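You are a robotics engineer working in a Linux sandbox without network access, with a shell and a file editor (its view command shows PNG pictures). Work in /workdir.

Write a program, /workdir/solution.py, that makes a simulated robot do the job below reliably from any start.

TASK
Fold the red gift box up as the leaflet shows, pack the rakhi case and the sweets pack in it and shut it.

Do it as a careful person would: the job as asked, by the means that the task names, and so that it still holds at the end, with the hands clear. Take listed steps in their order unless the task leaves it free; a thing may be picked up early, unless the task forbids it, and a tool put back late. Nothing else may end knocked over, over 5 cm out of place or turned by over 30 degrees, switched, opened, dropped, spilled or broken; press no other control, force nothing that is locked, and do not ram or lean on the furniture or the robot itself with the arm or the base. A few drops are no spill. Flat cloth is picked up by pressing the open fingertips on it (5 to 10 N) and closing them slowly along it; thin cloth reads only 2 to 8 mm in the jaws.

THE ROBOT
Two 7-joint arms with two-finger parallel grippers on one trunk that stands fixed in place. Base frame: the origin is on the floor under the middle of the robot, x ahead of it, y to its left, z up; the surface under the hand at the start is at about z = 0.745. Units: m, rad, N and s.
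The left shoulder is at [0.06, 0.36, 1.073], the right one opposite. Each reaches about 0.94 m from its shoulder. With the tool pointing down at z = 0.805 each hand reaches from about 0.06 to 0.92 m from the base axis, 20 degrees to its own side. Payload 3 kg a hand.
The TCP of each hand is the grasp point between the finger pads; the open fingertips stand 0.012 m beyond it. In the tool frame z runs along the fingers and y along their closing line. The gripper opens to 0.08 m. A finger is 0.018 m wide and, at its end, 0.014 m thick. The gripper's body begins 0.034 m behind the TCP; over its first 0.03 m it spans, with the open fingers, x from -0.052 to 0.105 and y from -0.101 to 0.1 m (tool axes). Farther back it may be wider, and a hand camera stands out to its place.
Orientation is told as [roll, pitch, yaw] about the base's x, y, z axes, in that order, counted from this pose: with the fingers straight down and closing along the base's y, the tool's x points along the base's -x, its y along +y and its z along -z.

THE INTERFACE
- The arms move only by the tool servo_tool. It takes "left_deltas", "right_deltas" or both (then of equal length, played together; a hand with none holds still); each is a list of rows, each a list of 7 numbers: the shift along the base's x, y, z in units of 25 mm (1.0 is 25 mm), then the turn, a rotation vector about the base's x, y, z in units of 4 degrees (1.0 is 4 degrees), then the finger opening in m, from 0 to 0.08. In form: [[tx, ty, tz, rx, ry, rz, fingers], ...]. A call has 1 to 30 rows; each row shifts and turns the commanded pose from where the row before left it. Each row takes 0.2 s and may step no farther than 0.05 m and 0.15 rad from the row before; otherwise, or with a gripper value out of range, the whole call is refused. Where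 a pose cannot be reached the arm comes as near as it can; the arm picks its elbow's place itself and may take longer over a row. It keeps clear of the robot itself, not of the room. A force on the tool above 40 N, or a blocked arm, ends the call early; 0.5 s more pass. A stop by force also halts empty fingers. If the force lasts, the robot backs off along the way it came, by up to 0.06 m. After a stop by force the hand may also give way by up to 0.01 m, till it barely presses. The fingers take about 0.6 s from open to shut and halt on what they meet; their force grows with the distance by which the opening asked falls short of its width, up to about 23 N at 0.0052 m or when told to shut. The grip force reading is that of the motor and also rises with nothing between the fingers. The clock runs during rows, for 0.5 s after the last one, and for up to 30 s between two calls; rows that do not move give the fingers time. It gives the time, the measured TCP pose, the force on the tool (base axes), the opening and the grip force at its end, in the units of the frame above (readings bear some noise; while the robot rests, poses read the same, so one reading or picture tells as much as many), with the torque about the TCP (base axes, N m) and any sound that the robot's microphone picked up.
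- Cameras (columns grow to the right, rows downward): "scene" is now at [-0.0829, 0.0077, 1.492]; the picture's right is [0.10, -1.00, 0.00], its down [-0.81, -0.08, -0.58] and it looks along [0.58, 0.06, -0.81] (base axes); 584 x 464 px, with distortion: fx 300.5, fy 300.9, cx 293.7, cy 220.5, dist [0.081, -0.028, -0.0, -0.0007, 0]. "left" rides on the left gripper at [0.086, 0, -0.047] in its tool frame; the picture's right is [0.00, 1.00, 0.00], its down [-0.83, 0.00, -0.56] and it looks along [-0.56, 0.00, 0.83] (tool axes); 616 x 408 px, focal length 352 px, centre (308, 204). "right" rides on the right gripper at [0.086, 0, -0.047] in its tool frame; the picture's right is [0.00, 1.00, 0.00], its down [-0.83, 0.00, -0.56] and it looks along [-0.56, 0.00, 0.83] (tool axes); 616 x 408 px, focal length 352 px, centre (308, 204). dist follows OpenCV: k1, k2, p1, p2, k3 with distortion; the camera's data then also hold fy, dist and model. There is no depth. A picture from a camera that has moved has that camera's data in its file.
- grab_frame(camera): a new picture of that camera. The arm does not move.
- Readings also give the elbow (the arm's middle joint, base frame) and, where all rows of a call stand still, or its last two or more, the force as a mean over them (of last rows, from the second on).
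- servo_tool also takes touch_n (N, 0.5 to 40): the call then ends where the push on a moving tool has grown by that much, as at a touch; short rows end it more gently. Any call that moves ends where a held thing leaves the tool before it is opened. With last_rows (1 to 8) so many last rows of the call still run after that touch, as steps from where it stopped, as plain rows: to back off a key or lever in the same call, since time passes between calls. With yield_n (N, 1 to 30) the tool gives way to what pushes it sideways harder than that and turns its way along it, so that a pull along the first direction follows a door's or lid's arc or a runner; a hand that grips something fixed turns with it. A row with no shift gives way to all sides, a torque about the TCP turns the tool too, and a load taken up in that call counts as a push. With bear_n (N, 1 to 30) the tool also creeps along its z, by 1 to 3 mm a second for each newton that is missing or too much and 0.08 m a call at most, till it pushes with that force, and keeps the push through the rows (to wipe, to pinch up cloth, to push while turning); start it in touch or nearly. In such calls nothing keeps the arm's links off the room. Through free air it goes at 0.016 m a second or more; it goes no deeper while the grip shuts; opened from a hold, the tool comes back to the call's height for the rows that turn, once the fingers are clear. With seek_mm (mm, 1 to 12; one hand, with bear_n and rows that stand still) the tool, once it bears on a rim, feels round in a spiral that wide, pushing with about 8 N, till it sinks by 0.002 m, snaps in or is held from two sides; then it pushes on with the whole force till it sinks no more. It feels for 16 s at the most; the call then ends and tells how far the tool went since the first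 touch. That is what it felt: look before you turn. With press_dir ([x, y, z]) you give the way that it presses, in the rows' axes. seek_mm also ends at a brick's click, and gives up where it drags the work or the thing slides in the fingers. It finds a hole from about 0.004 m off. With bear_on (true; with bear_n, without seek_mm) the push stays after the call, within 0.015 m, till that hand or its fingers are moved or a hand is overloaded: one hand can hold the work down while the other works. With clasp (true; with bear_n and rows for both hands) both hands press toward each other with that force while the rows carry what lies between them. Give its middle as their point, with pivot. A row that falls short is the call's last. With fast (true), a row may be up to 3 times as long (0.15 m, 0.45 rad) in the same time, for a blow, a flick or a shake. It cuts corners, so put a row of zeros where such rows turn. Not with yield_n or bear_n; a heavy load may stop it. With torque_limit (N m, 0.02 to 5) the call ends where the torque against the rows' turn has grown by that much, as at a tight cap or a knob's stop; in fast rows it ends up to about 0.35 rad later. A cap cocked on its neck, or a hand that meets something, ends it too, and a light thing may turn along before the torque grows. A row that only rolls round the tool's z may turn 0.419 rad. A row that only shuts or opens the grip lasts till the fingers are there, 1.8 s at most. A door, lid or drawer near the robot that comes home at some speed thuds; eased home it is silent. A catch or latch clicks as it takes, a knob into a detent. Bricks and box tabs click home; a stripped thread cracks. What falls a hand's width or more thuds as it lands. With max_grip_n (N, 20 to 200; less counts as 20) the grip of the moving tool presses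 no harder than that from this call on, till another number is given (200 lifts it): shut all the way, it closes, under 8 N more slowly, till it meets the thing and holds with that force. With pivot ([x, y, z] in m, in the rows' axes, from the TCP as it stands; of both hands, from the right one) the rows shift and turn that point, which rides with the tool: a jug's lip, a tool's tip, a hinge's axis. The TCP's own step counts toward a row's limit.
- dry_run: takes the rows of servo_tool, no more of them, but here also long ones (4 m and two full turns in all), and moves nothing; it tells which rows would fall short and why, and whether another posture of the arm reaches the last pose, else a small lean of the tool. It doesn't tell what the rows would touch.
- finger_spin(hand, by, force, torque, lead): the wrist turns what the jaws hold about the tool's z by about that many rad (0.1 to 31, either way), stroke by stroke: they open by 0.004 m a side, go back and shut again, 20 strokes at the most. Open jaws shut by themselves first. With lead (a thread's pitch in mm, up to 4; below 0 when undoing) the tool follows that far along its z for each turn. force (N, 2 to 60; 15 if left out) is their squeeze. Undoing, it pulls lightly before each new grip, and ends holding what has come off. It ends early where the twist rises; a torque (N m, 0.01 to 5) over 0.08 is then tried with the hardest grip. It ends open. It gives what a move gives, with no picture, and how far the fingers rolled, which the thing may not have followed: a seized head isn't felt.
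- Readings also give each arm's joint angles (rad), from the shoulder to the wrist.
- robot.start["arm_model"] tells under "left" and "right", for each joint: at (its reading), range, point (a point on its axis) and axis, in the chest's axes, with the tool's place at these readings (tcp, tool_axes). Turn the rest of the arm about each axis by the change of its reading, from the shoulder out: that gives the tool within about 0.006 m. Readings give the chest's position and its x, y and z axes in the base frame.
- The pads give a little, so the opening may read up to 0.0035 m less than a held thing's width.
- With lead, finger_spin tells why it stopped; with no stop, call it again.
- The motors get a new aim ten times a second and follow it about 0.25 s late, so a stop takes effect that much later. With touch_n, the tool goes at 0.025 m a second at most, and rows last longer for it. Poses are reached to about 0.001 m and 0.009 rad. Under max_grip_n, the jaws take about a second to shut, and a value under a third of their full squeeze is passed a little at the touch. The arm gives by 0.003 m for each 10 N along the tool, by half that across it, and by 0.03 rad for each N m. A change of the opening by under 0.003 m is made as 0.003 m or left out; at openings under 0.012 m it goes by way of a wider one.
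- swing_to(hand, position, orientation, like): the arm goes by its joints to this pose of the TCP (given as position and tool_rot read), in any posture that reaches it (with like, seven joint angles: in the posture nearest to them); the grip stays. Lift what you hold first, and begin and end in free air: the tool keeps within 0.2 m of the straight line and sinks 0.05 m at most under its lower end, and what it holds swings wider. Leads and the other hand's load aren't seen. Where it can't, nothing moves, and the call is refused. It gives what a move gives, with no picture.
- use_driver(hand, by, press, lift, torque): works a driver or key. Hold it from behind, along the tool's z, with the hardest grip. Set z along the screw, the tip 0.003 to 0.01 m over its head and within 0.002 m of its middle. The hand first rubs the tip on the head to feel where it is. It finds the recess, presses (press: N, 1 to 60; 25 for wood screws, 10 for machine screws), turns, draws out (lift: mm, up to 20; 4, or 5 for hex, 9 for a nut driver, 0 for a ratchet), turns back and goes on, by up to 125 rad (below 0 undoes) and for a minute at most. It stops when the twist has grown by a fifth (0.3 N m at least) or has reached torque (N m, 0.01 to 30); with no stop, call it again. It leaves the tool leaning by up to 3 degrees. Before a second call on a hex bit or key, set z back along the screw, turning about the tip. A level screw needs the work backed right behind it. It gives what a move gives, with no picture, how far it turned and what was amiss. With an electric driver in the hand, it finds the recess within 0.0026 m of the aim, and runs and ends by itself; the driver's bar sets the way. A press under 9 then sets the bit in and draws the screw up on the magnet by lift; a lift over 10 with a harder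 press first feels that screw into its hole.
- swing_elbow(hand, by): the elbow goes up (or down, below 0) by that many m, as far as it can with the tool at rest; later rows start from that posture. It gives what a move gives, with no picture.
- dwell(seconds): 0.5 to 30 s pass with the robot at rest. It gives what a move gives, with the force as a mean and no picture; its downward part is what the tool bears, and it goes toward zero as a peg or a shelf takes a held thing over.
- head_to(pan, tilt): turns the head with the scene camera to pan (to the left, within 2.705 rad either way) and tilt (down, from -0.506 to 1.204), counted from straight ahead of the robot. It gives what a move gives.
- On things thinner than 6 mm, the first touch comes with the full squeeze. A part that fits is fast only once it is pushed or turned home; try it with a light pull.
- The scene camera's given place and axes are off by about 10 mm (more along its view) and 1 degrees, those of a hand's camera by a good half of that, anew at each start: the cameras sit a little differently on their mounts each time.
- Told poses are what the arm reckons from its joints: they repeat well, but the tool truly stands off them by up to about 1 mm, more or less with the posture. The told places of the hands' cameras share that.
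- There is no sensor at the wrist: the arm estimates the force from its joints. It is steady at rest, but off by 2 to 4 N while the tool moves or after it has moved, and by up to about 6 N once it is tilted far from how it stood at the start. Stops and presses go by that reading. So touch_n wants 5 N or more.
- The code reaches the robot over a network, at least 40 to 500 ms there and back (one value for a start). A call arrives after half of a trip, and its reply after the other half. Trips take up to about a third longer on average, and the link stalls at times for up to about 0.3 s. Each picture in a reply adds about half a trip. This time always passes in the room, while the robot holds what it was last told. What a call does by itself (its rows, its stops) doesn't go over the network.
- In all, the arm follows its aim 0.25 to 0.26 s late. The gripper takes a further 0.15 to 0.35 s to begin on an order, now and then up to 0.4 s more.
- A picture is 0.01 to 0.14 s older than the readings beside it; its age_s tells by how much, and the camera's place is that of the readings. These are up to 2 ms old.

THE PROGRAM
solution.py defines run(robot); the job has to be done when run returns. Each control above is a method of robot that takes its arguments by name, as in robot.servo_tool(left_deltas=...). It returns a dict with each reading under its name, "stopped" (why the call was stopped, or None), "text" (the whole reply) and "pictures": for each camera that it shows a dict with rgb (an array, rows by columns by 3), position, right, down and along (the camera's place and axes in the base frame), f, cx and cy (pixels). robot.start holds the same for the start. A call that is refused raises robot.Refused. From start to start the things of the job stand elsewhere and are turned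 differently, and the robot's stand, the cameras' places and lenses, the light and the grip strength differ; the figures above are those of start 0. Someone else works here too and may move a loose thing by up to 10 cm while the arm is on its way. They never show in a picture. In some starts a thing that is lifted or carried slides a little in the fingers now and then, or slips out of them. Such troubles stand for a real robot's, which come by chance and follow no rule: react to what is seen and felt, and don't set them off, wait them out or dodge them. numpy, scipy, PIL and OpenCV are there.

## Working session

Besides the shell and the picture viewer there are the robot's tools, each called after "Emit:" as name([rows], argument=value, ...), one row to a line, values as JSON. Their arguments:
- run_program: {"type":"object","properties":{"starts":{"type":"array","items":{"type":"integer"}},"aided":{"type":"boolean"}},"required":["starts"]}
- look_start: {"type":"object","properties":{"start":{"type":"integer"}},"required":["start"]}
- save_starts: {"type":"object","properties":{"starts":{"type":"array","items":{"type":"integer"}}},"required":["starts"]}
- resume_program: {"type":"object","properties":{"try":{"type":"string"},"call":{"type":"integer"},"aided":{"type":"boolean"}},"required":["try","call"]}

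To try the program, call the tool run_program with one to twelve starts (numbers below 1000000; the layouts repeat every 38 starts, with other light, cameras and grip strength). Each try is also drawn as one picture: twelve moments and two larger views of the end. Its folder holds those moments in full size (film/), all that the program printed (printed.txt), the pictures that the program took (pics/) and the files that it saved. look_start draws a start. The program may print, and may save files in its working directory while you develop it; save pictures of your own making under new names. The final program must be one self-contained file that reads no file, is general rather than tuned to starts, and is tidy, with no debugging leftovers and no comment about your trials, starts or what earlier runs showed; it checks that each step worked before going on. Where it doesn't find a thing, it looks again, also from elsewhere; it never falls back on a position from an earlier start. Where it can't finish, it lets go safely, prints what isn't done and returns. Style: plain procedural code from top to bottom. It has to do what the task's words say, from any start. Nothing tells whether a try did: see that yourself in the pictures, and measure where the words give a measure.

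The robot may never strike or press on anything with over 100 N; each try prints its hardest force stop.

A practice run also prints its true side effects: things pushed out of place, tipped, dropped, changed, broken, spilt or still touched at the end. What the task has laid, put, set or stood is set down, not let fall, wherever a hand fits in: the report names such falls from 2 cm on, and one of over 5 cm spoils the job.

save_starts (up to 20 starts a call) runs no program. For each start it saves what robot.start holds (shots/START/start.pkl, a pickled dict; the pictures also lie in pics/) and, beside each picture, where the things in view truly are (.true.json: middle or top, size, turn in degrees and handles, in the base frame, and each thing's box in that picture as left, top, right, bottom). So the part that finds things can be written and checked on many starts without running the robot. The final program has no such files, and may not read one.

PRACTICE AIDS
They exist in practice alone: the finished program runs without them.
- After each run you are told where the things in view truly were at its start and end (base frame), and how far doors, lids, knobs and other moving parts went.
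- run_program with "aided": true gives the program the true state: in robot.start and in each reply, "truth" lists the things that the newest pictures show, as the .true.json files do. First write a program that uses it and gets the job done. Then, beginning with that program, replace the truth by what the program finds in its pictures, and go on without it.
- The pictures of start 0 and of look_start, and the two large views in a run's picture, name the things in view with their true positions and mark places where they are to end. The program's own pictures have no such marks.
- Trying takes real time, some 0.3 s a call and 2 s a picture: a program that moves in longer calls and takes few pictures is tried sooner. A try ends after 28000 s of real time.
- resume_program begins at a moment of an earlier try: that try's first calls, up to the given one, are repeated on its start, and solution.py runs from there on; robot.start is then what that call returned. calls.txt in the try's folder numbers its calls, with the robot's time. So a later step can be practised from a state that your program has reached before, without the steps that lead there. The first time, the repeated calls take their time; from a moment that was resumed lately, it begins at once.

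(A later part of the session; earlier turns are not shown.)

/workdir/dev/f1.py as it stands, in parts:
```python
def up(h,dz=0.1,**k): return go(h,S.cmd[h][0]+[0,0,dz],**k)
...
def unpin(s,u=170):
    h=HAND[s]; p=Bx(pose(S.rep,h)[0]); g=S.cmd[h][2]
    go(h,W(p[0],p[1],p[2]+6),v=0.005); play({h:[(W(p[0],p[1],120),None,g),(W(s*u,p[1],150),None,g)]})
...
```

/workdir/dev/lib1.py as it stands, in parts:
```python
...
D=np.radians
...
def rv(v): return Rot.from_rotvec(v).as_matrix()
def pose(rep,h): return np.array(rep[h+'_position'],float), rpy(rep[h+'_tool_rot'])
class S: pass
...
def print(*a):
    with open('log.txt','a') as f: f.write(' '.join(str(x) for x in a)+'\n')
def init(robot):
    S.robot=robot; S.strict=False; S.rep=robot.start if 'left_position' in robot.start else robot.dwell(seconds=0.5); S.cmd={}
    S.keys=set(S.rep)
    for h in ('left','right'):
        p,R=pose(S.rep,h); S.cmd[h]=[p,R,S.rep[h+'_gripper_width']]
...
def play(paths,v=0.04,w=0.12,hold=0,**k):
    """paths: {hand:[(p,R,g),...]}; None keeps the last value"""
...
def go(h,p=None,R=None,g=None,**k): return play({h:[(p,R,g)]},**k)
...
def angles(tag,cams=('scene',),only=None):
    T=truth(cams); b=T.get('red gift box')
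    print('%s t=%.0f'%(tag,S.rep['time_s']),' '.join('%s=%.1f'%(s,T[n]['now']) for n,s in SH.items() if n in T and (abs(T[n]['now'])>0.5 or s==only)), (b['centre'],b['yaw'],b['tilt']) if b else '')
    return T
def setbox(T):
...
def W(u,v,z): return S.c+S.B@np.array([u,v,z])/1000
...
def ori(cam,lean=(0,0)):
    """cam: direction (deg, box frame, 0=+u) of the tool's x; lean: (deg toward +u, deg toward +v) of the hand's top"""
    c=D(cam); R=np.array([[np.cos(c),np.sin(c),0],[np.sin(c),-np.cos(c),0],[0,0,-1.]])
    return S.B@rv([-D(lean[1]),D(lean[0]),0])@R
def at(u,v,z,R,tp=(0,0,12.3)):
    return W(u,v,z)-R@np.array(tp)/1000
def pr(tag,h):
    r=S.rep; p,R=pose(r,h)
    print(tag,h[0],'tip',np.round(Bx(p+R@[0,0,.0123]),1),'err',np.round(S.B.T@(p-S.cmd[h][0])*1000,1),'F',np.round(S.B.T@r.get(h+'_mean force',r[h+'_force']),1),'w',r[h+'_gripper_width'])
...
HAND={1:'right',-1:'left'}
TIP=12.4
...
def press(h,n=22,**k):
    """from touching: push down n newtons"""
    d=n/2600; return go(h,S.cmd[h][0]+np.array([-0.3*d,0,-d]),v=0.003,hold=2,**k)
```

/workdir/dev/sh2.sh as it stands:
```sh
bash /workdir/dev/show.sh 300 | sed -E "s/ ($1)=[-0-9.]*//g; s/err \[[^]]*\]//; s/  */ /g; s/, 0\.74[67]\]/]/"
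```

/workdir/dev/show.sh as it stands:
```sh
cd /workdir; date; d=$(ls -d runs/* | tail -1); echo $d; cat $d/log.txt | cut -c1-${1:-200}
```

Emit:
resume_program(try="029_start14", call=208, aided=true)

```text
start 14: the program ran to its end; ended at 319 s after 24 calls; force stops 0; side effects: none; picture: runs/030_start14/film.png
truly, at the start (base frame, m): red gift box middle [0.475, -0.02, 0.746], turned -89.0 degrees; rakhi case middle [0.553, 0.188, 0.754], turned -168.0 degrees; red gift box inside top [0.477, -0.02, 0.748], turned -89.0 degrees; sweets pack middle [0.553, -0.249, 0.754], turned 146.0 degrees; red gift box right back ear middle [0.576, -0.123, 0.746], turned to 0.0 degrees (shut 90.0, open 0.0); red gift box right side middle [0.477, -0.125, 0.746], turned to 0.0 degrees (shut 90.0, open 0.0); red gift box right lid wing middle [0.673, -0.111, 0.746], turned to 0.0 degrees (shut 90.0, open 0.0); red gift box right front ear middle [0.375, -0.126, 0.746], turned to -0.0 degrees (shut 90.0, open 0.0); red gift box back wall middle [0.575, -0.019, 0.746], turned to -0.0 degrees (shut 90.0, open 0.0); orange t-shirt middle [0.721, 0.405, 0.777], its own corners (two of the hem, then the upper outer ends) [[0.642, 0.4, 0.746], [0.714, 0.408, 0.746], [0.77, 0.306, 0.746], [0.666, 0.482, 0.746]], the middle of its top edge [0.805, 0.382, 0.75], 20% lying open; red gift box left back ear middle [0.572, 0.085, 0.746], turned to 0.0 degrees (shut 90.0, open 0.0); red gift box left lid wing middle [0.67, 0.077, 0.746], turned to 0.0 degrees (shut 90.0, open 0.0); red gift box lid middle [0.669, -0.017, 0.746], turned to 0.0 degrees (shut 90.0, open 0.0); red gift box left side middle [0.474, 0.084, 0.746], turned to 0.0 degrees (shut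 90.0, open 0.0); red gift box front wall middle [0.376, -0.022, 0.746], turned to -0.0 degrees (shut 90.0, open 0.0); red gift box wall top middle [0.35, -0.023, 0.746], turned to -0.0 degrees (shut 90.0, open 0.0)
truly, at the end (base frame, m): red gift box middle [0.481, -0.023, 0.746], turned -89.0 degrees; rakhi case middle [0.553, 0.188, 0.754], turned -168.0 degrees; red gift box inside top [0.482, -0.023, 0.748], turned -89.0 degrees; sweets pack middle [0.553, -0.249, 0.754], turned 146.0 degrees; red gift box left back ear middle [0.556, 0.034, 0.769], turned to 83.5 degrees (shut 90.0, open 0.0); red gift box left side middle [0.48, 0.058, 0.769], turned to 90.0 degrees (shut 90.0, open 0.0); red gift box right front ear middle [0.407, -0.077, 0.769], turned to 87.3 degrees (shut 90.0, open 0.0); red gift box right side middle [0.482, -0.104, 0.769], turned to 90.1 degrees (shut 90.0, open 0.0); red gift box left lid wing middle [0.676, 0.073, 0.747], turned to 1.4 degrees (shut 90.0, open 0.0); red gift box inner wall middle [0.396, -0.024, 0.8], turned to 39.9 degrees (shut 90.0, open 0.0); red gift box wall top middle [0.376, -0.024, 0.785], turned to 56.9 degrees (shut 90.0, open 0.0); red gift box front wall middle [0.39, -0.024, 0.764], turned to 50.4 degrees (shut 90.0, open 0.0); red gift box back wall middle [0.58, -0.022, 0.746], turned to -0.0 degrees (shut 90.0, open 0.0); red gift box left front ear middle [0.405, 0.029, 0.769], turned to 87.2 degrees (shut 90.0, open 0.0); red gift box right back ear middle [0.557, -0.078, 0.769], turned to 83.6 degrees (shut 90.0, open 0.0); red gift box lid middle [0.674, -0.021, 0.746], turned to 0.0 degrees (shut 90.0, open 0.0)
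truly, parts that move: red gift box right back ear turns from 90 (shut) to 0 (open) degrees: 0 at the start, 0 to 83.6 on the way, 83.6 at the end; red gift box right side turns from 90 (shut) to 0 (open) degrees: 0 at the start, 0 to 90.1 on the way, 90.1 at the end; red gift box right lid wing turns from 90 (shut) to 0 (open) degrees: 0 at the start, 0 to 1.4 on the way, 1.3 at the end; red gift box right front ear turns from 90 (shut) to 0 (open) degrees: -0 at the start, -0 to 93.2 on the way, 87.3 at the end; red gift box back wall turns from 90 (shut) to 0 (open) degrees: -0 at the start, -0 to -0 on the way, -0 at the end; red gift box left back ear turns from 90 (shut) to 0 (open) degrees: 0 at the start, 0 to 83.5 on the way, 83.5 at the end; red gift box left lid wing turns from 90 (shut) to 0 (open) degrees: 0 at the start, 0 to 1.4 on the way, 1.4 at the end; red gift box lid turns from 90 (shut) to 0 (open) degrees: 0 at the start, 0 to 0 on the way, 0 at the end
```

```bash
bash /workdir/dev/sh2.sh 'LW|RW|LBE|RBE'
```

```text
Fri Jan 1 13:08:20 UTC 2027
runs/030_start14
start t=298 LS=90.0 RS=90.1 RFE=89.5 FW=88.7 WT=97.9 IW=40.4 ([0.485, -0.023], -89.0, 0)
(24, 0.034) r tip [ 44.5 -73. 23.7] F [-0. 3.2 2.8] w 0.0347
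 t=300 LS=90.0 RS=90.1 RFE=89.5 FW=88.5 WT=97.6 IW=51.8 ([0.484, -0.023], -89.0, 0)

(20, 0.028) r tip [ 45.2 -72.6 19.1] F [0.6 5.6 2. ] w 0.0286
 t=302 LS=90.0 RS=90.1 RFE=89.5 FW=88.6 WT=97.7 IW=60.2 ([0.484, -0.023], -89.0, 0)

(16, 0.022) r tip [ 44.6 -71.1 16.7] F [1.4 8. 4.9] w 0.0239
 t=304 LS=90.0 RS=90.1 RFE=89.5 FW=88.6 WT=97.3 IW=60.8 ([0.483, -0.023], -89.0, 0)

(14, 0.016) r tip [ 44.5 -70.6 16.6] F [-0.1 8.5 5.3] w 0.0211
 t=305 LS=90.0 RS=90.1 RFE=89.5 FW=88.6 WT=96.3 IW=62.3 ([0.482, -0.023], -89.0, 0)

(14, 0.012) r tip [ 44.5 -70.9 16.6] F [0.2 7.1 5.9] w 0.0203
 t=307 LS=90.0 RS=90.1 RFE=89.5 FW=88.6 WT=93.2 IW=66.6 ([0.482, -0.023], -89.0, 0)

(14, 0.0) r tip [ 44.5 -71. 16.6] F [0.6 7.1 6.1] w 0.0202
 t=309 LS=90.0 RS=90.1 RFE=89.5 FW=88.6 WT=92.5 IW=67.6 ([0.482, -0.023], -89.0, 0)

open16 t=311 LS=90.0 RS=90.1 RFE=89.5 FW=88.8 WT=88.4 IW=73.3 ([0.482, -0.023], -89.0, 0)
open40 t=313 LS=90.0 RS=90.1 RFE=89.5 FW=87.4 WT=86.8 IW=59.5 ([0.482, -0.023], -89.0, 0)
end t=319 LS=90.0 RS=90.1 LFE=87.2 RFE=87.3 FW=50.4 WT=56.9 IW=39.9 ([0.481, -0.023], -89.0, 0)
```

```bash
cd /workdir/dev; cat > e18.py <<'EOF'
def run(robot):
    init(robot)
    setbox(angles('start',('scene',)))
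    h='right'; R=ori(0)
    S.cmd[h][2]=0.04
    for v,z,g in ((-74,18,0.04),(-72.5,11,0.04),(-71,6,0.04),(-68,6,0.034),(-66,6,0.028),(-68,6,0.022),(-71,6,0.016),(-73,6,0.012),(-73,6,0.0)):
        ok=go(h,at(45,v,z,R),R,g,v=0.004,hold=4); pr(str((z,g)),h); 
        if 'click' in S.rep['text']: print('CLICK',[l for l in S.rep['text'].split('\n') if 'click' in l])
        angles('',(h,))
        if not ok: return
    go(h,g=0.016,hold=4); angles('open16',(h,))
    go(h,g=0.03,hold=4); angles('open40',(h,))
    up(h,0.1); unpin(-1)
    go(h,W(170,-100,150))
    angles('end',('scene','left','right'))
EOF
cat lib1.py f1.py e18.py > ../solution.py
```

```text
(no output)
```

Emit:
resume_program(try="029_start14", call=208, aided=true)

```text
start 14: the program ran to its end; ended at 325 s after 30 calls; force stops 0; side effects: none; picture: runs/031_start14/film.png
truly, at the start (base frame, m): red gift box middle [0.475, -0.02, 0.746], turned -89.0 degrees; rakhi case middle [0.553, 0.188, 0.754], turned -168.0 degrees; red gift box inside top [0.477, -0.02, 0.748], turned -89.0 degrees; sweets pack middle [0.553, -0.249, 0.754], turned 146.0 degrees; red gift box right back ear middle [0.576, -0.123, 0.746], turned to 0.0 degrees (shut 90.0, open 0.0); red gift box right side middle [0.477, -0.125, 0.746], turned to 0.0 degrees (shut 90.0, open 0.0); red gift box right lid wing middle [0.673, -0.111, 0.746], turned to 0.0 degrees (shut 90.0, open 0.0); red gift box right front ear middle [0.375, -0.126, 0.746], turned to -0.0 degrees (shut 90.0, open 0.0); red gift box back wall middle [0.575, -0.019, 0.746], turned to -0.0 degrees (shut 90.0, open 0.0); orange t-shirt middle [0.721, 0.405, 0.777], its own corners (two of the hem, then the upper outer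 ends) [[0.642, 0.4, 0.746], [0.714, 0.408, 0.746], [0.77, 0.306, 0.746], [0.666, 0.482, 0.746]], the middle of its top edge [0.805, 0.382, 0.75], 20% lying open; red gift box left back ear middle [0.572, 0.085, 0.746], turned to 0.0 degrees (shut 90.0, open 0.0); red gift box left lid wing middle [0.67, 0.077, 0.746], turned to 0.0 degrees (shut 90.0, open 0.0); red gift box lid middle [0.669, -0.017, 0.746], turned to 0.0 degrees (shut 90.0, open 0.0); red gift box left side middle [0.474, 0.084, 0.746], turned to 0.0 degrees (shut 90.0, open 0.0); red gift box front wall middle [0.376, -0.022, 0.746], turned to -0.0 degrees (shut 90.0, open 0.0); red gift box wall top middle [0.35, -0.023, 0.746], turned to -0.0 degrees (shut 90.0, open 0.0)
truly, at the end (base frame, m): red gift box middle [0.481, -0.023, 0.747], turned -89.0 degrees; rakhi case middle [0.553, 0.188, 0.754], turned -168.0 degrees; red gift box inside top [0.482, -0.023, 0.748], turned -89.0 degrees; sweets pack middle [0.553, -0.249, 0.754], turned 146.0 degrees; red gift box left back ear middle [0.556, 0.034, 0.769], turned to 83.5 degrees (shut 90.0, open 0.0); red gift box left side middle [0.48, 0.059, 0.769], turned to 90.0 degrees (shut 90.0, open 0.0); red gift box right front ear middle [0.407, -0.077, 0.769], turned to 87.4 degrees (shut 90.0, open 0.0); red gift box right side middle [0.482, -0.104, 0.769], turned to 90.1 degrees (shut 90.0, open 0.0); red gift box left lid wing middle [0.676, 0.074, 0.747], turned to 1.3 degrees (shut 90.0, open 0.0); red gift box inner wall middle [0.4, -0.024, 0.792], turned to 63.2 degrees (shut 90.0, open 0.0); red gift box wall top middle [0.377, -0.024, 0.785], turned to 54.7 degrees (shut 90.0, open 0.0); red gift box front wall middle [0.39,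 -0.024, 0.764], turned to 51.6 degrees (shut 90.0, open 0.0); red gift box back wall middle [0.58, -0.021, 0.746], turned to -0.0 degrees (shut 90.0, open 0.0); red gift box left front ear middle [0.406, 0.029, 0.769], turned to 87.3 degrees (shut 90.0, open 0.0); red gift box right back ear middle [0.558, -0.078, 0.769], turned to 83.6 degrees (shut 90.0, open 0.0); red gift box lid middle [0.674, -0.02, 0.746], turned to 0.0 degrees (shut 90.0, open 0.0)
truly, parts that move: red gift box right back ear turns from 90 (shut) to 0 (open) degrees: 0 at the start, 0 to 83.6 on the way, 83.6 at the end; red gift box right side turns from 90 (shut) to 0 (open) degrees: 0 at the start, 0 to 90.1 on the way, 90.1 at the end; red gift box right lid wing turns from 90 (shut) to 0 (open) degrees: 0 at the start, 0 to 0 on the way, 0 at the end; red gift box right front ear turns from 90 (shut) to 0 (open) degrees: -0 at the start, -0 to 89.8 on the way, 87.4 at the end; red gift box back wall turns from 90 (shut) to 0 (open) degrees: -0 at the start, -0 to -0 on the way, -0 at the end; red gift box left back ear turns from 90 (shut) to 0 (open) degrees: 0 at the start, 0 to 83.5 on the way, 83.5 at the end; red gift box left lid wing turns from 90 (shut) to 0 (open) degrees: 0 at the start, 0 to 1.4 on the way, 1.3 at the end; red gift box lid turns from 90 (shut) to 0 (open) degrees: 0 at the start, 0 to 0 on the way, 0 at the end
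```

```bash
bash /workdir/dev/sh2.sh 'LW|RW|LBE|RBE'
```

```text
Fri Jan 1 13:13:50 UTC 2027
runs/031_start14
start t=298 LS=90.0 RS=90.1 RFE=89.5 FW=88.7 WT=97.9 IW=40.4 ([0.485, -0.023], -89.0, 0)
(18, 0.04) r tip [ 44.9 -74.3 17.2] F [0.8 3.6 1.1] w 0.0402
 t=300 LS=90.0 RS=90.1 RFE=89.5 FW=88.6 WT=97.6 IW=55.8 ([0.485, -0.023], -89.0, 0)
(11, 0.04) r tip [ 45.5 -73.1 9.2] F [1.3 3.4 0.5] w 0.04
 t=302 LS=90.0 RS=90.1 RFE=89.5 FW=88.6 WT=97.4 IW=60.0 ([0.485, -0.023], -89.0, 0)
(6, 0.04) r tip [ 45.9 -71.8 4.6] F [1.1 3. 1.9] w 0.04
 t=304 LS=90.0 RS=90.1 RFE=89.5 FW=88.6 WT=97.1 IW=61.0 ([0.484, -0.023], -89.0, 0)
(6, 0.034) r tip [ 45. -69.4 3.3] F [ 0.6 2.8 -1.5] w 0.0346
 t=306 LS=90.0 RS=90.1 RFE=89.5 FW=88.6 WT=96.7 IW=61.2 ([0.484, -0.023], -89.0, 0)
(6, 0.028) r tip [ 45.8 -66.9 3.9] F [-0.1 4. -1.9] w 0.0281
 t=308 LS=90.0 RS=90.1 RFE=89.5 FW=88.6 WT=96.2 IW=62.2 ([0.483, -0.023], -89.0, 0)
(6, 0.022) r tip [ 45.3 -68.6 3.9] F [ 1.6 6. -0.9] w 0.0246
 t=309 LS=90.0 RS=90.1 RFE=89.5 FW=88.6 WT=90.4 IW=70.7 ([0.483, -0.023], -90.0, 0)
(6, 0.016) r tip [ 45.2 -71.7 4.3] F [ 0.5 5. -0.9] w 0.0193
 t=311 LS=90.0 RS=90.1 RFE=89.5 FW=88.6 WT=78.8 IW=88.7 ([0.482, -0.023], -90.0, 0)
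(6, 0.012) r tip [ 44.8 -74.8 4.6] F [1.1 2.3 0.8] w 0.0127
 t=313 LS=90.0 RS=90.1 RFE=89.6 FW=89.6 WT=70.1 IW=105.8 ([0.482, -0.023], -90.0, 0)
(6, 0.0) r tip [ 45.2 -75.8 4.2] F [ 0.2 -0.7 1.7] w 0.0092
 t=315 LS=90.0 RS=90.1 RFE=89.8 FW=90.3 WT=70.7 IW=109.4 ([0.482, -0.023], -89.0, 0)
open16 t=317 LS=90.0 RS=90.1 RFE=89.6 FW=89.8 WT=69.7 IW=108.5 ([0.482, -0.023], -89.0, 0)
open40 t=319 LS=90.0 RS=90.1 RFE=89.6 FW=89.8 WT=69.7 IW=108.5 ([0.482, -0.023], -89.0, 0)
end t=324 LS=90.0 RS=90.1 LFE=87.3 RFE=87.4 FW=51.6 WT=54.7 IW=63.2 ([0.481, -0.023], -89.0, 0)
```

```bash
cd /workdir/dev; tail -14 ../runs/031_start14/calls.txt; cat > e19.py <<'EOF'
def snd():
    for l in S.rep['text'].split('\n'):
        if 'click' in l or 'sound' in l: print('SND',l[:200])
def run(robot):
    init(robot)
    setbox(angles('start',('scene',)))
    h='right'; S.cmd[h][2]=0
    p0=S.cmd[h][0].copy(); R0_=S.cmd[h][1].copy(); c=p0+R0_@[0,0,0.004]
    for a in (2,4,6,8,10):
        Q=S.B@rv([0,-D(a),0])@S.B.T
        ok=go(h,c+Q@(p0-c)+[0,0,0.00015*a],Q@R0_,0,w=0.02,hold=3); pr(str(a),h); snd()
        angles('',(h,))
        if not ok: return
    go(h,g=0.016,hold=4); snd(); angles('open16',(h,))
    go(h,g=0.03,hold=4); angles('open40',(h,))
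    up(h,0.1); angles('up',(h,)); unpin(-1)
    go(h,W(170,-100,150))
    angles('end',('scene','left','right'))
EOF
cat lib1.py f1.py e19.py > ../solution.py
```

```text
225 312.8 s grab_frame
226 314.6 s servo_tool
227 314.7 s grab_frame
228 316.6 s servo_tool
229 316.6 s grab_frame
230 318.7 s servo_tool
231 318.8 s grab_frame
232 320.0 s servo_tool
233 321.0 s servo_tool
234 323.0 s servo_tool
235 324.4 s servo_tool
236 324.4 s grab_frame
237 324.6 s grab_frame
238 324.7 s grab_frame
```

Emit:
resume_program(try="031_start14", call=227, aided=true)

```text
start 14: the program ran to its end; ended at 334 s after 23 calls; force stops 0; side effects: none; picture: runs/032_start14/film.png
truly, at the start (base frame, m): red gift box middle [0.475, -0.02, 0.746], turned -89.0 degrees; rakhi case middle [0.553, 0.188, 0.754], turned -168.0 degrees; red gift box inside top [0.477, -0.02, 0.748], turned -89.0 degrees; sweets pack middle [0.553, -0.249, 0.754], turned 146.0 degrees; red gift box right back ear middle [0.576, -0.123, 0.746], turned to 0.0 degrees (shut 90.0, open 0.0); red gift box right side middle [0.477, -0.125, 0.746], turned to 0.0 degrees (shut 90.0, open 0.0); red gift box right lid wing middle [0.673, -0.111, 0.746], turned to 0.0 degrees (shut 90.0, open 0.0); red gift box right front ear middle [0.375, -0.126, 0.746], turned to -0.0 degrees (shut 90.0, open 0.0); red gift box back wall middle [0.575, -0.019, 0.746], turned to -0.0 degrees (shut 90.0, open 0.0); orange t-shirt middle [0.721, 0.405, 0.777], its own corners (two of the hem, then the upper outer ends) [[0.642, 0.4, 0.746], [0.714, 0.408, 0.746], [0.77, 0.306, 0.746], [0.666, 0.482, 0.746]], the middle of its top edge [0.805, 0.382, 0.75], 20% lying open; red gift box left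 back ear middle [0.572, 0.085, 0.746], turned to 0.0 degrees (shut 90.0, open 0.0); red gift box left lid wing middle [0.67, 0.077, 0.746], turned to 0.0 degrees (shut 90.0, open 0.0); red gift box lid middle [0.669, -0.017, 0.746], turned to 0.0 degrees (shut 90.0, open 0.0); red gift box left side middle [0.474, 0.084, 0.746], turned to 0.0 degrees (shut 90.0, open 0.0); red gift box front wall middle [0.376, -0.022, 0.746], turned to -0.0 degrees (shut 90.0, open 0.0); red gift box wall top middle [0.35, -0.023, 0.746], turned to -0.0 degrees (shut 90.0, open 0.0)
truly, at the end (base frame, m): red gift box middle [0.482, -0.023, 0.746], turned -89.0 degrees; rakhi case middle [0.553, 0.188, 0.754], turned -168.0 degrees; red gift box inside top [0.484, -0.023, 0.748], turned -89.0 degrees; sweets pack middle [0.553, -0.249, 0.754], turned 146.0 degrees; red gift box left back ear middle [0.557, 0.034, 0.769], turned to 83.5 degrees (shut 90.0, open 0.0); red gift box left side middle [0.481, 0.059, 0.769], turned to 90.0 degrees (shut 90.0, open 0.0); red gift box right front ear middle [0.409, -0.077, 0.769], turned to 89.6 degrees (shut 90.0, open 0.0); red gift box right side middle [0.483, -0.104, 0.769], turned to 90.1 degrees (shut 90.0, open 0.0); red gift box left lid wing middle [0.677, 0.074, 0.747], turned to 1.3 degrees (shut 90.0, open 0.0); red gift box wall top middle [0.409, -0.024, 0.792], turned to 78.9 degrees (shut 90.0, open 0.0); red gift box front wall middle [0.405, -0.024, 0.769], turned to 89.5 degrees (shut 90.0, open 0.0); red gift box inner wall middle [0.412, -0.024, 0.771], turned to 100.0 degrees (shut 90.0, open 0.0); red gift box back wall middle [0.581, -0.022, 0.746], turned to -0.0 degrees (shut 90.0, open 0.0); red gift box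 right back ear middle [0.559, -0.078, 0.769], turned to 83.6 degrees (shut 90.0, open 0.0); red gift box lid middle [0.675, -0.02, 0.746], turned to -0.0 degrees (shut 90.0, open 0.0); red gift box lid flap middle [0.765, -0.019, 0.747], turned to 0.0 degrees (shut 90.0, open 0.0)
truly, parts that move: red gift box right back ear turns from 90 (shut) to 0 (open) degrees: 0 at the start, 0 to 83.6 on the way, 83.6 at the end; red gift box right side turns from 90 (shut) to 0 (open) degrees: 0 at the start, 0 to 90.1 on the way, 90.1 at the end; red gift box right lid wing turns from 90 (shut) to 0 (open) degrees: 0 at the start, 0 to 0 on the way, 0 at the end; red gift box right front ear turns from 90 (shut) to 0 (open) degrees: -0 at the start, -0 to 89.8 on the way, 89.6 at the end; red gift box back wall turns from 90 (shut) to 0 (open) degrees: -0 at the start, -0 to -0 on the way, -0 at the end; red gift box left back ear turns from 90 (shut) to 0 (open) degrees: 0 at the start, 0 to 83.5 on the way, 83.5 at the end; red gift box left lid wing turns from 90 (shut) to 0 (open) degrees: 0 at the start, 0 to 1.4 on the way, 1.3 at the end; red gift box lid turns from 90 (shut) to 0 (open) degrees: 0 at the start, 0 to 0 on the way, -0 at the end
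```

```bash
bash /workdir/dev/sh2.sh 'LW|RW|LBE|RBE'
```

```text
Fri Jan 1 13:16:35 UTC 2027
runs/032_start14
start t=315 LS=90.0 RS=90.1 RFE=89.8 FW=90.3 WT=70.7 ([0.482, -0.023], -89.0, 0)
2 r tip [ 47.1 -73.5 4.3] F [ 1.5 -2.5 1.5] w 0.0092
 t=316 LS=90.0 RS=90.1 RFE=89.8 FW=90.4 WT=71.5 ([0.482, -0.023], -89.0, 0)
4 r tip [ 47.8 -73.3 4.4] F [ 2.9 -1.9 -0.5] w 0.0092
 t=318 LS=90.0 RS=90.1 RFE=89.8 FW=90.3 WT=72.7 IW=107.5 ([0.483, -0.023], -89.0, 0)
6 r tip [ 47.8 -73.2 4.4] F [ 3. -1.7 -0.5] w 0.0092
 t=320 LS=90.0 RS=90.1 RFE=89.8 FW=90.3 WT=72.9 IW=107.3 ([0.483, -0.023], -89.0, 0)
8 r tip [ 47.9 -73.2 4.4] F [ 3. -1.6 -0.4] w 0.0092
 t=322 LS=90.0 RS=90.1 RFE=89.8 FW=90.3 WT=73.1 IW=107.1 ([0.483, -0.023], -89.0, 0)
10 r tip [ 47.9 -73.2 4.4] F [ 2.9 -1.5 -0.4] w 0.0092
 t=323 LS=90.0 RS=90.1 RFE=89.8 FW=90.3 WT=73.3 IW=106.9 ([0.483, -0.023], -89.0, 0)
open16 t=325 LS=90.0 RS=90.1 RFE=89.6 FW=89.5 WT=77.0 IW=101.8 ([0.483, -0.023], -89.0, 0)
open40 t=327 LS=90.0 RS=90.1 RFE=89.6 FW=89.5 WT=78.9 IW=100.0 ([0.483, -0.023], -89.0, 0)
up t=329 LS=90.0 RS=90.1 RFE=89.6 FW=89.5 WT=78.9 IW=100.0 ([0.483, -0.023], -89.0, 0)
end t=333 LS=90.0 RS=90.1 RFE=89.6 FW=89.5 WT=78.9 IW=100.0 ([0.482, -0.023], -89.0, 0)
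```

```bash
cd /workdir/dev; tail -1 ../runs/032_start14/calls.txt; cat >> lib1.py <<'EOF'
def snd():
    for l in S.rep['text'].split('\n'):
        if 'click' in l or 'sound' in l or 'thud' in l: print('SND',l[:200])
EOF
cat > e20.py <<'EOF'
def run(robot):
    init(robot)
    setbox(angles('start',('scene',)))
    h='right'; R=ori(0)
    play({h:[(at(0,-72,120,R),R,0),(at(0,-72,58,R),R,0)]})
    for z in (50,48.5,47,45,43,40,37):
        ok=go(h,at(0,-72,z,R),v=0.003,hold=3); pr(str(z),h); snd()
        angles('',(h,))
        if not ok: return
    print(S.rep['text'])
    up(h,0.02,v=0.005); angles('up',(h,))
    go(h,W(170,-100,150))
    angles('end',('scene','left','right'))
EOF
cat lib1.py f1.py e20.py > ../solution.py
```

```text
250 333.6 s grab_frame
```

Emit:
resume_program(try="032_start14", call=250, aided=true)

```text
start 14: the program ran to its end; ended at 350 s after 22 calls; force stops 0; side effects: none; picture: runs/033_start14/film.png
truly, at the start (base frame, m): red gift box middle [0.475, -0.02, 0.746], turned -89.0 degrees; rakhi case middle [0.553, 0.188, 0.754], turned -168.0 degrees; red gift box inside top [0.477, -0.02, 0.748], turned -89.0 degrees; sweets pack middle [0.553, -0.249, 0.754], turned 146.0 degrees; red gift box right back ear middle [0.576, -0.123, 0.746], turned to 0.0 degrees (shut 90.0, open 0.0); red gift box right side middle [0.477, -0.125, 0.746], turned to 0.0 degrees (shut 90.0, open 0.0); red gift box right lid wing middle [0.673, -0.111, 0.746], turned to 0.0 degrees (shut 90.0, open 0.0); red gift box right front ear middle [0.375, -0.126, 0.746], turned to -0.0 degrees (shut 90.0, open 0.0); red gift box back wall middle [0.575, -0.019, 0.746], turned to -0.0 degrees (shut 90.0, open 0.0);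 orange t-shirt middle [0.721, 0.405, 0.777], its own corners (two of the hem, then the upper outer ends) [[0.642, 0.4, 0.746], [0.714, 0.408, 0.746], [0.77, 0.306, 0.746], [0.666, 0.482, 0.746]], the middle of its top edge [0.805, 0.382, 0.75], 20% lying open; red gift box left back ear middle [0.572, 0.085, 0.746], turned to 0.0 degrees (shut 90.0, open 0.0); red gift box left lid wing middle [0.67, 0.077, 0.746], turned to 0.0 degrees (shut 90.0, open 0.0); red gift box lid middle [0.669, -0.017, 0.746], turned to 0.0 degrees (shut 90.0, open 0.0); red gift box left side middle [0.474, 0.084, 0.746], turned to 0.0 degrees (shut 90.0, open 0.0); red gift box front wall middle [0.376, -0.022, 0.746], turned to -0.0 degrees (shut 90.0, open 0.0); red gift box wall top middle [0.35, -0.023, 0.746], turned to -0.0 degrees (shut 90.0, open 0.0)
truly, at the end (base frame, m): red gift box middle [0.482, -0.023, 0.747], turned -89.0 degrees; rakhi case middle [0.553, 0.188, 0.754], turned -168.0 degrees; red gift box inside top [0.484, -0.023, 0.748], turned -89.0 degrees; sweets pack middle [0.553, -0.249, 0.754], turned 146.0 degrees; red gift box left back ear middle [0.557, 0.034, 0.769], turned to 83.5 degrees (shut 90.0, open 0.0); red gift box left side middle [0.481, 0.059, 0.769], turned to 90.0 degrees (shut 90.0, open 0.0); red gift box right front ear middle [0.409, -0.077, 0.769], turned to 89.6 degrees (shut 90.0, open 0.0); red gift box right side middle [0.483, -0.104, 0.769], turned to 90.1 degrees (shut 90.0, open 0.0); red gift box left lid wing middle [0.677, 0.074, 0.747], turned to 1.3 degrees (shut 90.0, open 0.0); red gift box wall top middle [0.409, -0.024, 0.791], turned to 92.0 degrees (shut 90.0, open 0.0); red gift box front wall middle [0.405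, -0.024, 0.769], turned to 89.4 degrees (shut 90.0, open 0.0); red gift box inner wall middle [0.412, -0.024, 0.769], turned to 87.1 degrees (shut 90.0, open 0.0); red gift box back wall middle [0.581, -0.022, 0.747], turned to -0.0 degrees (shut 90.0, open 0.0); red gift box right back ear middle [0.559, -0.078, 0.769], turned to 83.6 degrees (shut 90.0, open 0.0); red gift box lid middle [0.675, -0.02, 0.747], turned to 0.0 degrees (shut 90.0, open 0.0); red gift box lid flap middle [0.765, -0.019, 0.747], turned to 0.0 degrees (shut 90.0, open 0.0)
truly, parts that move: red gift box right back ear turns from 90 (shut) to 0 (open) degrees: 0 at the start, 0 to 83.6 on the way, 83.6 at the end; red gift box right side turns from 90 (shut) to 0 (open) degrees: 0 at the start, 0 to 90.1 on the way, 90.1 at the end; red gift box right lid wing turns from 90 (shut) to 0 (open) degrees: 0 at the start, 0 to 1.3 on the way, 1.3 at the end; red gift box right front ear turns from 90 (shut) to 0 (open) degrees: -0 at the start, -0 to 89.8 on the way, 89.6 at the end; red gift box back wall turns from 90 (shut) to 0 (open) degrees: -0 at the start, -0 to -0 on the way, -0 at the end; red gift box left back ear turns from 90 (shut) to 0 (open) degrees: 0 at the start, 0 to 83.5 on the way, 83.5 at the end; red gift box left lid wing turns from 90 (shut) to 0 (open) degrees: 0 at the start, 0 to 1.4 on the way, 1.3 at the end; red gift box lid turns from 90 (shut) to 0 (open) degrees: 0 at the start, 0 to 0 on the way, 0 at the end
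```

```bash
bash /workdir/dev/sh2.sh 'LW|RW|LBE|RBE'
```

```text
Fri Jan 1 13:18:43 UTC 2027
runs/033_start14
start t=334 LS=90.0 RS=90.1 RFE=89.6 FW=89.5 WT=78.9 IW=100.0 ([0.482, -0.023], -89.0, 0)
50 r tip [ 0.3 -72.2 50. ] F [ 0.4 0.8 -1.1] w 0.0
 t=338 LS=90.0 RS=90.1 FW=89.5 WT=78.9 IW=100.0 ([0.482, -0.023], -89.0, 0)
NOTE heard: click, click
48.5 r tip [ 0.1 -72. 49. ] F [1.4 0.8 1.6] w 0.0
SND heard: click, click
 t=339 LS=90.0 RS=90.1 FW=89.5 WT=80.6 IW=98.4 ([0.482, -0.023], -89.0, 0)
47 r tip [ 0.1 -72. 48.8] F [2.1 0.2 4.5] w 0.0
 t=341 LS=90.0 RS=90.1 FW=89.5 WT=80.6 IW=98.4 ([0.482, -0.023], -89.0, 0)
45 r tip [ 0.3 -71.1 48.6] F [4. 0.6 8.3] w 0.0
 t=342 LS=90.0 RS=90.1 FW=90.3 WT=80.6 IW=98.4 ([0.482, -0.023], -89.0, 0)
43 r tip [ 0.3 -70.8 48.1] F [ 5.4 0.5 12.9] w 0.0
 t=344 LS=90.0 RS=90.1 FW=90.5 WT=84.7 IW=94.4 ([0.482, -0.023], -89.0, 0)
40 r tip [ -0.1 -70.8 47.9] F [ 6.9 -1.2 18.8] w 0.0
 t=345 LS=90.0 RS=90.1 FW=90.6 WT=88.2 IW=90.9 ([0.482, -0.023], -89.0, 0)
37 r tip [ -0.1 -70.6 47.5] F [ 8.8 -2.9 26.7] w 0.0
 t=347 LS=90.0 RS=90.1 FW=90.6 WT=91.9 IW=87.1 ([0.482, -0.023], -89.0, 0)
time_s: 346.8
left_position: [0.5642, 0.1491, 0.8863]
left_tool_rot: [0.001, 0.002, -1.56]
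left_force: [-0.2, -0.2, -0.1]
left_mean force: [-0.24, -0.18, -0.15]
left_wrist_torque: [-0.01, -0.15, 0.06]
left_gripper_width: 0.0799
left_grip_force: 0.0
left_joint angles: [-0.168, 0.328, 0.557, 2.227, -0.288, 0.653, -0.963]
left_elbow: [0.233, 0.3449, 1.3499]
right_position: [0.4116, -0.0235, 0.8048]
right_tool_rot: [-0.004, 0.0, 1.579]
right_force: [-2.7, -8.9, 26.7]
right_mean force: [-2.79, -8.81, 26.69]
right_wrist_torque: [0.16, 0.16, 0.01]
right_gripper_width: 0.0
right_grip_force: 16.0
right_joint angles: [0.267, 0.394, 0.435, 2.414, -0.435, 0.4, -0.503]
right_elbow: [0.234, -0.2759, 1.336]
right joints allow a turn about the tool's z of: [3.665, -3.665]
chest position: [-0.0006, -0.0002, 1.0731]
chest axes: [[1.0, 0.0, 0.0005], [0.0, 1.0, 0.0001], [-0.0005, -0.0001, 1.0]]
head pan, tilt: [-0.012, 0.909]
up t=348 LS=90.0 RS=90.1 FW=89.4 WT=92.0 IW=87.1 ([0.482, -0.023], -89.0, 0)
end t=350 LS=90.0 RS=90.1 RFE=89.6 FW=89.4 WT=92.0 IW=87.1 ([0.482, -0.023], -89.0, 0)
```

```bash
cd /workdir/dev
tail -1 ../runs/033_start14/calls.txt; cat > f2.py <<'EOF'
def about(P,ax,a,p,R):
    Q=S.B@rv(np.array(ax,float)*D(a))@S.B.T; c=W(*P); return (c+Q@(p-c),Q@R,None)
def grip_front(s,u=45):
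    h=HAND[s]; R=ori(90-90*s)
    play({h:[(at(s*u,-73.2,120,R),R,0.04),(at(s*u,-73.2,60,R),R,0.04)]}); assert go(h,at(s*u,-73.2,20,R),v=0.01); go(h,g=0,hold=5); pr('grip',h)
def ungrip(s):
    h=HAND[s]; go(h,g=0.04,hold=4); up(h,0.1)
def pin2(h,cam,u,v,g,n):
    R=ori(cam); play({h:[(at(u,v,110,R),R,g),(at(u,v,14,R),R,g)]}); go(h,at(u,v,3,R),v=0.004); press(h,n)
def rock(h,P,ax,top):
    p,R,_=S.cmd[h]
    for a0,a1 in ((0,top/2),(top/2,top)):
        assert play({h:[about(P,ax,a,p,R) for a in np.linspace(a0,a1,5)[1:]]},v=0.015,hold=2); pr('rock',h); pr('','left' if h=='right' else 'right'); angles('',('scene','right','left'))
    assert play({h:[about(P,ax,a,p,R) for a in np.linspace(top,0,9)[1:]]},v=0.015); angles('back',('scene',))
def lift_off(h):
    go(h,pose(S.rep,h)[0]+[0,0,0.012],v=0.004); up(h,0.11)
EOF
cat > e21.py <<'EOF'
def run(robot):
    init(robot)
    setbox(angles('start',('scene',)))
    grip_front(-1); pin2('right',0,89,205,0.04,22); rock('left',(83,0,0),(0,1,0),40); lift_off('right'); angles('RW',('scene',))
    pin2('right',90,0,277,0.06,22); rock('left',(0,264.8,1.5),(-1,0,0),35); lift_off('right'); ungrip(-1); go('left',W(-150,100,150)); go('right',W(150,100,150),ori(0)); setbox(angles('FL',('scene',)))
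    grip_front(1); pin2('left',180,-89,205,0.04,22); rock('right',(-83,0,0),(0,-1,0),40); lift_off('left'); ungrip(1); go('left',W(-170,100,150)); go('right',W(170,100,150)); angles('LW',('scene',))
EOF
cat lib1.py f1.py f2.py e21.py > ../solution.py
```

```text
272 350.3 s grab_frame
```

Emit:
resume_program(try="033_start14", call=272, aided=true)

```text
start 14: the program crashed; ended at 383 s after 28 calls; force stops 0; side effects: post box front is still touched; post box inner is still touched; post box flap is still touched; picture: runs/034_start14/film.png
truly, at the start (base frame, m): red gift box middle [0.475, -0.02, 0.746], turned -89.0 degrees; rakhi case middle [0.553, 0.188, 0.754], turned -168.0 degrees; red gift box inside top [0.477, -0.02, 0.748], turned -89.0 degrees; sweets pack middle [0.553, -0.249, 0.754], turned 146.0 degrees; red gift box right back ear middle [0.576, -0.123, 0.746], turned to 0.0 degrees (shut 90.0, open 0.0); red gift box right side middle [0.477, -0.125, 0.746], turned to 0.0 degrees (shut 90.0, open 0.0); red gift box right lid wing middle [0.673, -0.111, 0.746], turned to 0.0 degrees (shut 90.0, open 0.0); red gift box right front ear middle [0.375, -0.126, 0.746], turned to -0.0 degrees (shut 90.0, open 0.0); red gift box back wall middle [0.575, -0.019, 0.746], turned to -0.0 degrees (shut 90.0, open 0.0); orange t-shirt middle [0.721, 0.405, 0.777], its own corners (two of the hem, then the upper outer ends) [[0.642, 0.4, 0.746], [0.714, 0.408, 0.746], [0.77, 0.306, 0.746], [0.666, 0.482, 0.746]], the middle of its top edge [0.805, 0.382, 0.75], 20% lying open; red gift box left back ear middle [0.572, 0.085, 0.746], turned to 0.0 degrees (shut 90.0, open 0.0); red gift box left lid wing middle [0.67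, 0.077, 0.746], turned to 0.0 degrees (shut 90.0, open 0.0); red gift box lid middle [0.669, -0.017, 0.746], turned to 0.0 degrees (shut 90.0, open 0.0); red gift box left side middle [0.474, 0.084, 0.746], turned to 0.0 degrees (shut 90.0, open 0.0); red gift box front wall middle [0.376, -0.022, 0.746], turned to -0.0 degrees (shut 90.0, open 0.0); red gift box wall top middle [0.35, -0.023, 0.746], turned to -0.0 degrees (shut 90.0, open 0.0)
truly, at the end (base frame, m): red gift box middle [0.504, -0.023, 0.854], turned -89.0 degrees; rakhi case middle [0.553, 0.188, 0.754], turned -168.0 degrees; sweets pack middle [0.553, -0.249, 0.754], turned 146.0 degrees; red gift box left front ear middle [0.447, 0.029, 0.906], turned to 89.6 degrees (shut 90.0, open 0.0); red gift box lid flap middle [0.764, -0.018, 0.746], turned to 22.8 degrees (shut 90.0, open 0.0); red gift box front wall middle [0.444, -0.024, 0.907], turned to 89.4 degrees (shut 90.0, open 0.0); red gift box wall top middle [0.457, -0.024, 0.926], turned to 92.1 degrees (shut 90.0, open 0.0); red gift box lid middle [0.68, -0.02, 0.774], turned to 3.0 degrees (shut 90.0, open 0.0); red gift box left side middle [0.513, 0.059, 0.875], turned to 90.0 degrees (shut 90.0, open 0.0); red gift box right lid wing middle [0.685, -0.114, 0.775], turned to 8.2 degrees (shut 90.0, open 0.0); red gift box left lid wing middle [0.681, 0.074, 0.773], turned to 1.3 degrees (shut 90.0, open 0.0); red gift box right side middle [0.515, -0.104, 0.875], turned to 90.1 degrees (shut 90.0, open 0.0); red gift box left back ear middle [0.582, 0.035, 0.842], turned to 83.3 degrees (shut 90.0, open 0.0); red gift box back wall middle [0.594, -0.021, 0.812], turned to -0.7 degrees (shut 90.0, open 0.0); red gift box right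 back ear middle [0.584, -0.078, 0.842], turned to 83.4 degrees (shut 90.0, open 0.0); gift box leaflet middle [0.943, -0.082, 0.878], turned -96.0 degrees
truly, parts that move: red gift box right back ear turns from 90 (shut) to 0 (open) degrees: 0 at the start, 0 to 83.6 on the way, 83.4 at the end; red gift box right side turns from 90 (shut) to 0 (open) degrees: 0 at the start, 0 to 90.1 on the way, 90.1 at the end; red gift box right lid wing turns from 90 (shut) to 0 (open) degrees: 0 at the start, 0 to 37.6 on the way, 8.2 at the end; red gift box right front ear turns from 90 (shut) to 0 (open) degrees: -0 at the start, -0 to 90.1 on the way, 89.6 at the end; red gift box back wall turns from 90 (shut) to 0 (open) degrees: -0 at the start, -0.8 to 0.1 on the way, -0.7 at the end; red gift box left back ear turns from 90 (shut) to 0 (open) degrees: 0 at the start, 0 to 83.5 on the way, 83.3 at the end; red gift box left lid wing turns from 90 (shut) to 0 (open) degrees: 0 at the start, 0 to 1.3 on the way, 1.3 at the end; red gift box lid turns from 90 (shut) to 0 (open) degrees: 0 at the start, 0 to 3 on the way, 3 at the end
Traceback (most recent call last):
  File "solution.py", line 206, in run
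    pin2('right',90,0,277,0.06,22); rock('left',(0,264.8,1.5),(-1,0,0),35); lift_off('right'); ungrip(-1); go('left',W(-150,100,150)); go('right',W(150,100,150),ori(0)); setbox(angles('FL',('scene',)))
                                    ~~~~^^^^^^^^^^^^^^^^^^^^^^^^^^^^^^^^^^
  File "solution.py", line 198, in rock
    assert play({h:[about(P,ax,a,p,R) for a in np.linspace(a0,a1,5)[1:]]},v=0.015,hold=2); pr('rock',h); pr('','left' if h=='right' else 'right'); angles('',('scene','right','left'))
           ~~~~^^^^^^^^^^^^^^^^^^^^^^^^^^^^^^^^^^^^^^^^^^^^^^^^^^^^^^^^^^^^^^^^^^^^^^^^^^
AssertionError
```

```bash
bash /workdir/dev/sh2.sh 'LS|RS|LBE|RBE|LFE|RFE|FW|WT|IW'
```

```text
Fri Jan 1 14:10:32 UTC 2027
runs/034_start14
start t=350 LW=1.3 ([0.482, -0.023], -89.0, 0)
grip l tip [-45.7 -73.6 19.4] F [ 0.5 -1.6 -0.3] w 0.0097
rock l tip [-31.1 -74. 62.8] F [-1.8 -0.7 -2.1] w 0.0097
 r tip [ 89.4 205. 3.3] F [ 1.8 2.3 15.2] w 0.04
 t=364 BW=-0.7 LID=0.9 LW=1.3 RW=18.6 ([0.481, -0.029, 0.775], -89.0, 19)
rock l tip [ -2.8 -73.9 98. ] F [-3. -1.5 -2.2] w 0.0097
 r tip [ 89.6 205.4 4. ] F [ 2.2 0.2 15.8] w 0.0403
 t=366 BW=-0.8 LID=0.8 RW=37.6 ([0.481, -0.044, 0.799], -89.0, 39)
back t=369 ([0.481, -0.023], -89.0, 0)
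RW t=372 RW=8.2 ([0.481, -0.024], -89.0, 0)
rock l tip [-45.5 -53. 120.3] F [ 1.3 1.3 -3.8] w 0.0097
 r tip [ 0.1 276.9 2.9] F [ 1.8 -0.4 12.8] w 0.0596
 t=381 BW=-0.7 LID=2.6 LW=1.3 RW=8.2 FL=16.3 ([0.493, -0.023, 0.825], -89.0, 18)
NOTE left hand out of reach, approached as far as the arm can: row 4 (row 4: the arm would meet the other arm; short by 0.012 m and 0.035 rad)
```

```bash
cd /workdir/dev; python3 - <<'EOF'
s=open('f2.py').read()
a=s.index('def rock'); b=s.index('def lift_off')
s=s[:a]+'''def rock(h,P,ax,top):
    p,R,_=S.cmd[h]; o='left' if h=='right' else 'right'
    assert play({h:[about(P,ax,a,p,R) for a in np.linspace(0,top,9)[1:]]},v=0.015,hold=10); angles('top',('scene','right','left'))
    assert play({h:[about(P,ax,a,p,R) for a in np.linspace(top,0.6*top,5)[1:]]},v=0.015); lift_off(o)
    assert play({h:[about(P,ax,a,p,R) for a in np.linspace(0.6*top,0,6)[1:]]},v=0.015); angles('back',('scene','right','left'))
'''+s[b:]+'''def flap_pose(P,o,L,a,lean,d,sq=0):
    o=np.array(o,float); R=ori(np.degrees(np.arctan2(o[1],o[0])),lean*o); c,n=np.cos(D(a)),np.sin(D(a))
    if a<90-lean: q=(L-sq)*np.array([c,n])+1.5*np.array([n,-c])-d*np.array([np.sin(D(lean)),np.cos(D(lean))])
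    else: q=(L-d)*np.array([c,n])+(1.5-sq)*np.array([n,-c])
    x=np.array(P)+o*q[0]
    return (at(x[0],x[1],1.5+q[1],R,(-9,0,TIP)),R,0)
def fold_flap(h,P,o,L,top=178,wait=0):
    o=np.array(o,float); R=flap_pose(P,o,L,10,10,0)[1]
    def st(r,z): x=np.array(P)+o*r; return (at(x[0],x[1],z,R,(-9,0,TIP)),R,0)
    assert play({h:[st(L+8,110),st(L+8,14)]}); assert go(h,*st(L+5,3.3),v=0.004)
    for x in ((14,10,4.4,2),(20,15,4,3),(30,20,4.5,3),(45,20,6,2),(60,20,8,1),(75,20,9,0),(90,20,9,0),(105,20,9,0),(120,20,9,0),(135,20,9,0),(150,20,9,0),(165,20,9,0),(top,20,9,0)):
        assert go(h,*flap_pose(P,o,L,*x),v=0.006)
        if x[0] in (30,60,top): pr(str(x[0]),h); angles('',(h,))
    if wait: S.robot.dwell(seconds=wait)
    play({h:[flap_pose(P,o,L,a,20,9) for a in (165,150,135,120,105,90,75)]},v=0.012)
    go(h,S.cmd[h][0]+S.B@[o[0]*0.02,o[1]*0.02,0.09]); angles('rel',(h,))
'''
open('f2.py','w').write(s)
EOF
cat > e21.py <<'EOF'
def run(robot):
    init(robot)
    setbox(angles('start',('scene',)))
    grip_front(-1,60); pin2('right',0,89,205,0.04,22); rock('left',(83,0,0),(0,1,0),40)
    pin2('right',90,40,277,0.03,22); rock('left',(0,264.8,1.5),(-1,0,0),30); ungrip(-1); go('left',W(-150,100,150)); go('right',W(150,100,150),ori(0)); setbox(angles('FL',('scene',)))
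    grip_front(1); pin2('left',180,-89,205,0.04,22); rock('right',(-83,0,0),(0,-1,0),40); ungrip(1); go('left',W(-170,100,150)); go('right',W(170,100,150)); setbox(angles('LW',('scene',)))
    pin2('left',180,-35,190,0.08,26); fold_flap('right',(77,205),(1,0),37); lift_off('left'); setbox(angles('RW',('scene',)))
    go('left',W(-170,100,150)); pin2('right',0,35,190,0.08,26); fold_flap('left',(-77,205),(-1,0),37); lift_off('right'); go('right',W(170,100,150)); setbox(angles('LW',('scene',)))
EOF
cat lib1.py f1.py f2.py e21.py > ../solution.py
```

```text
(no output)
```

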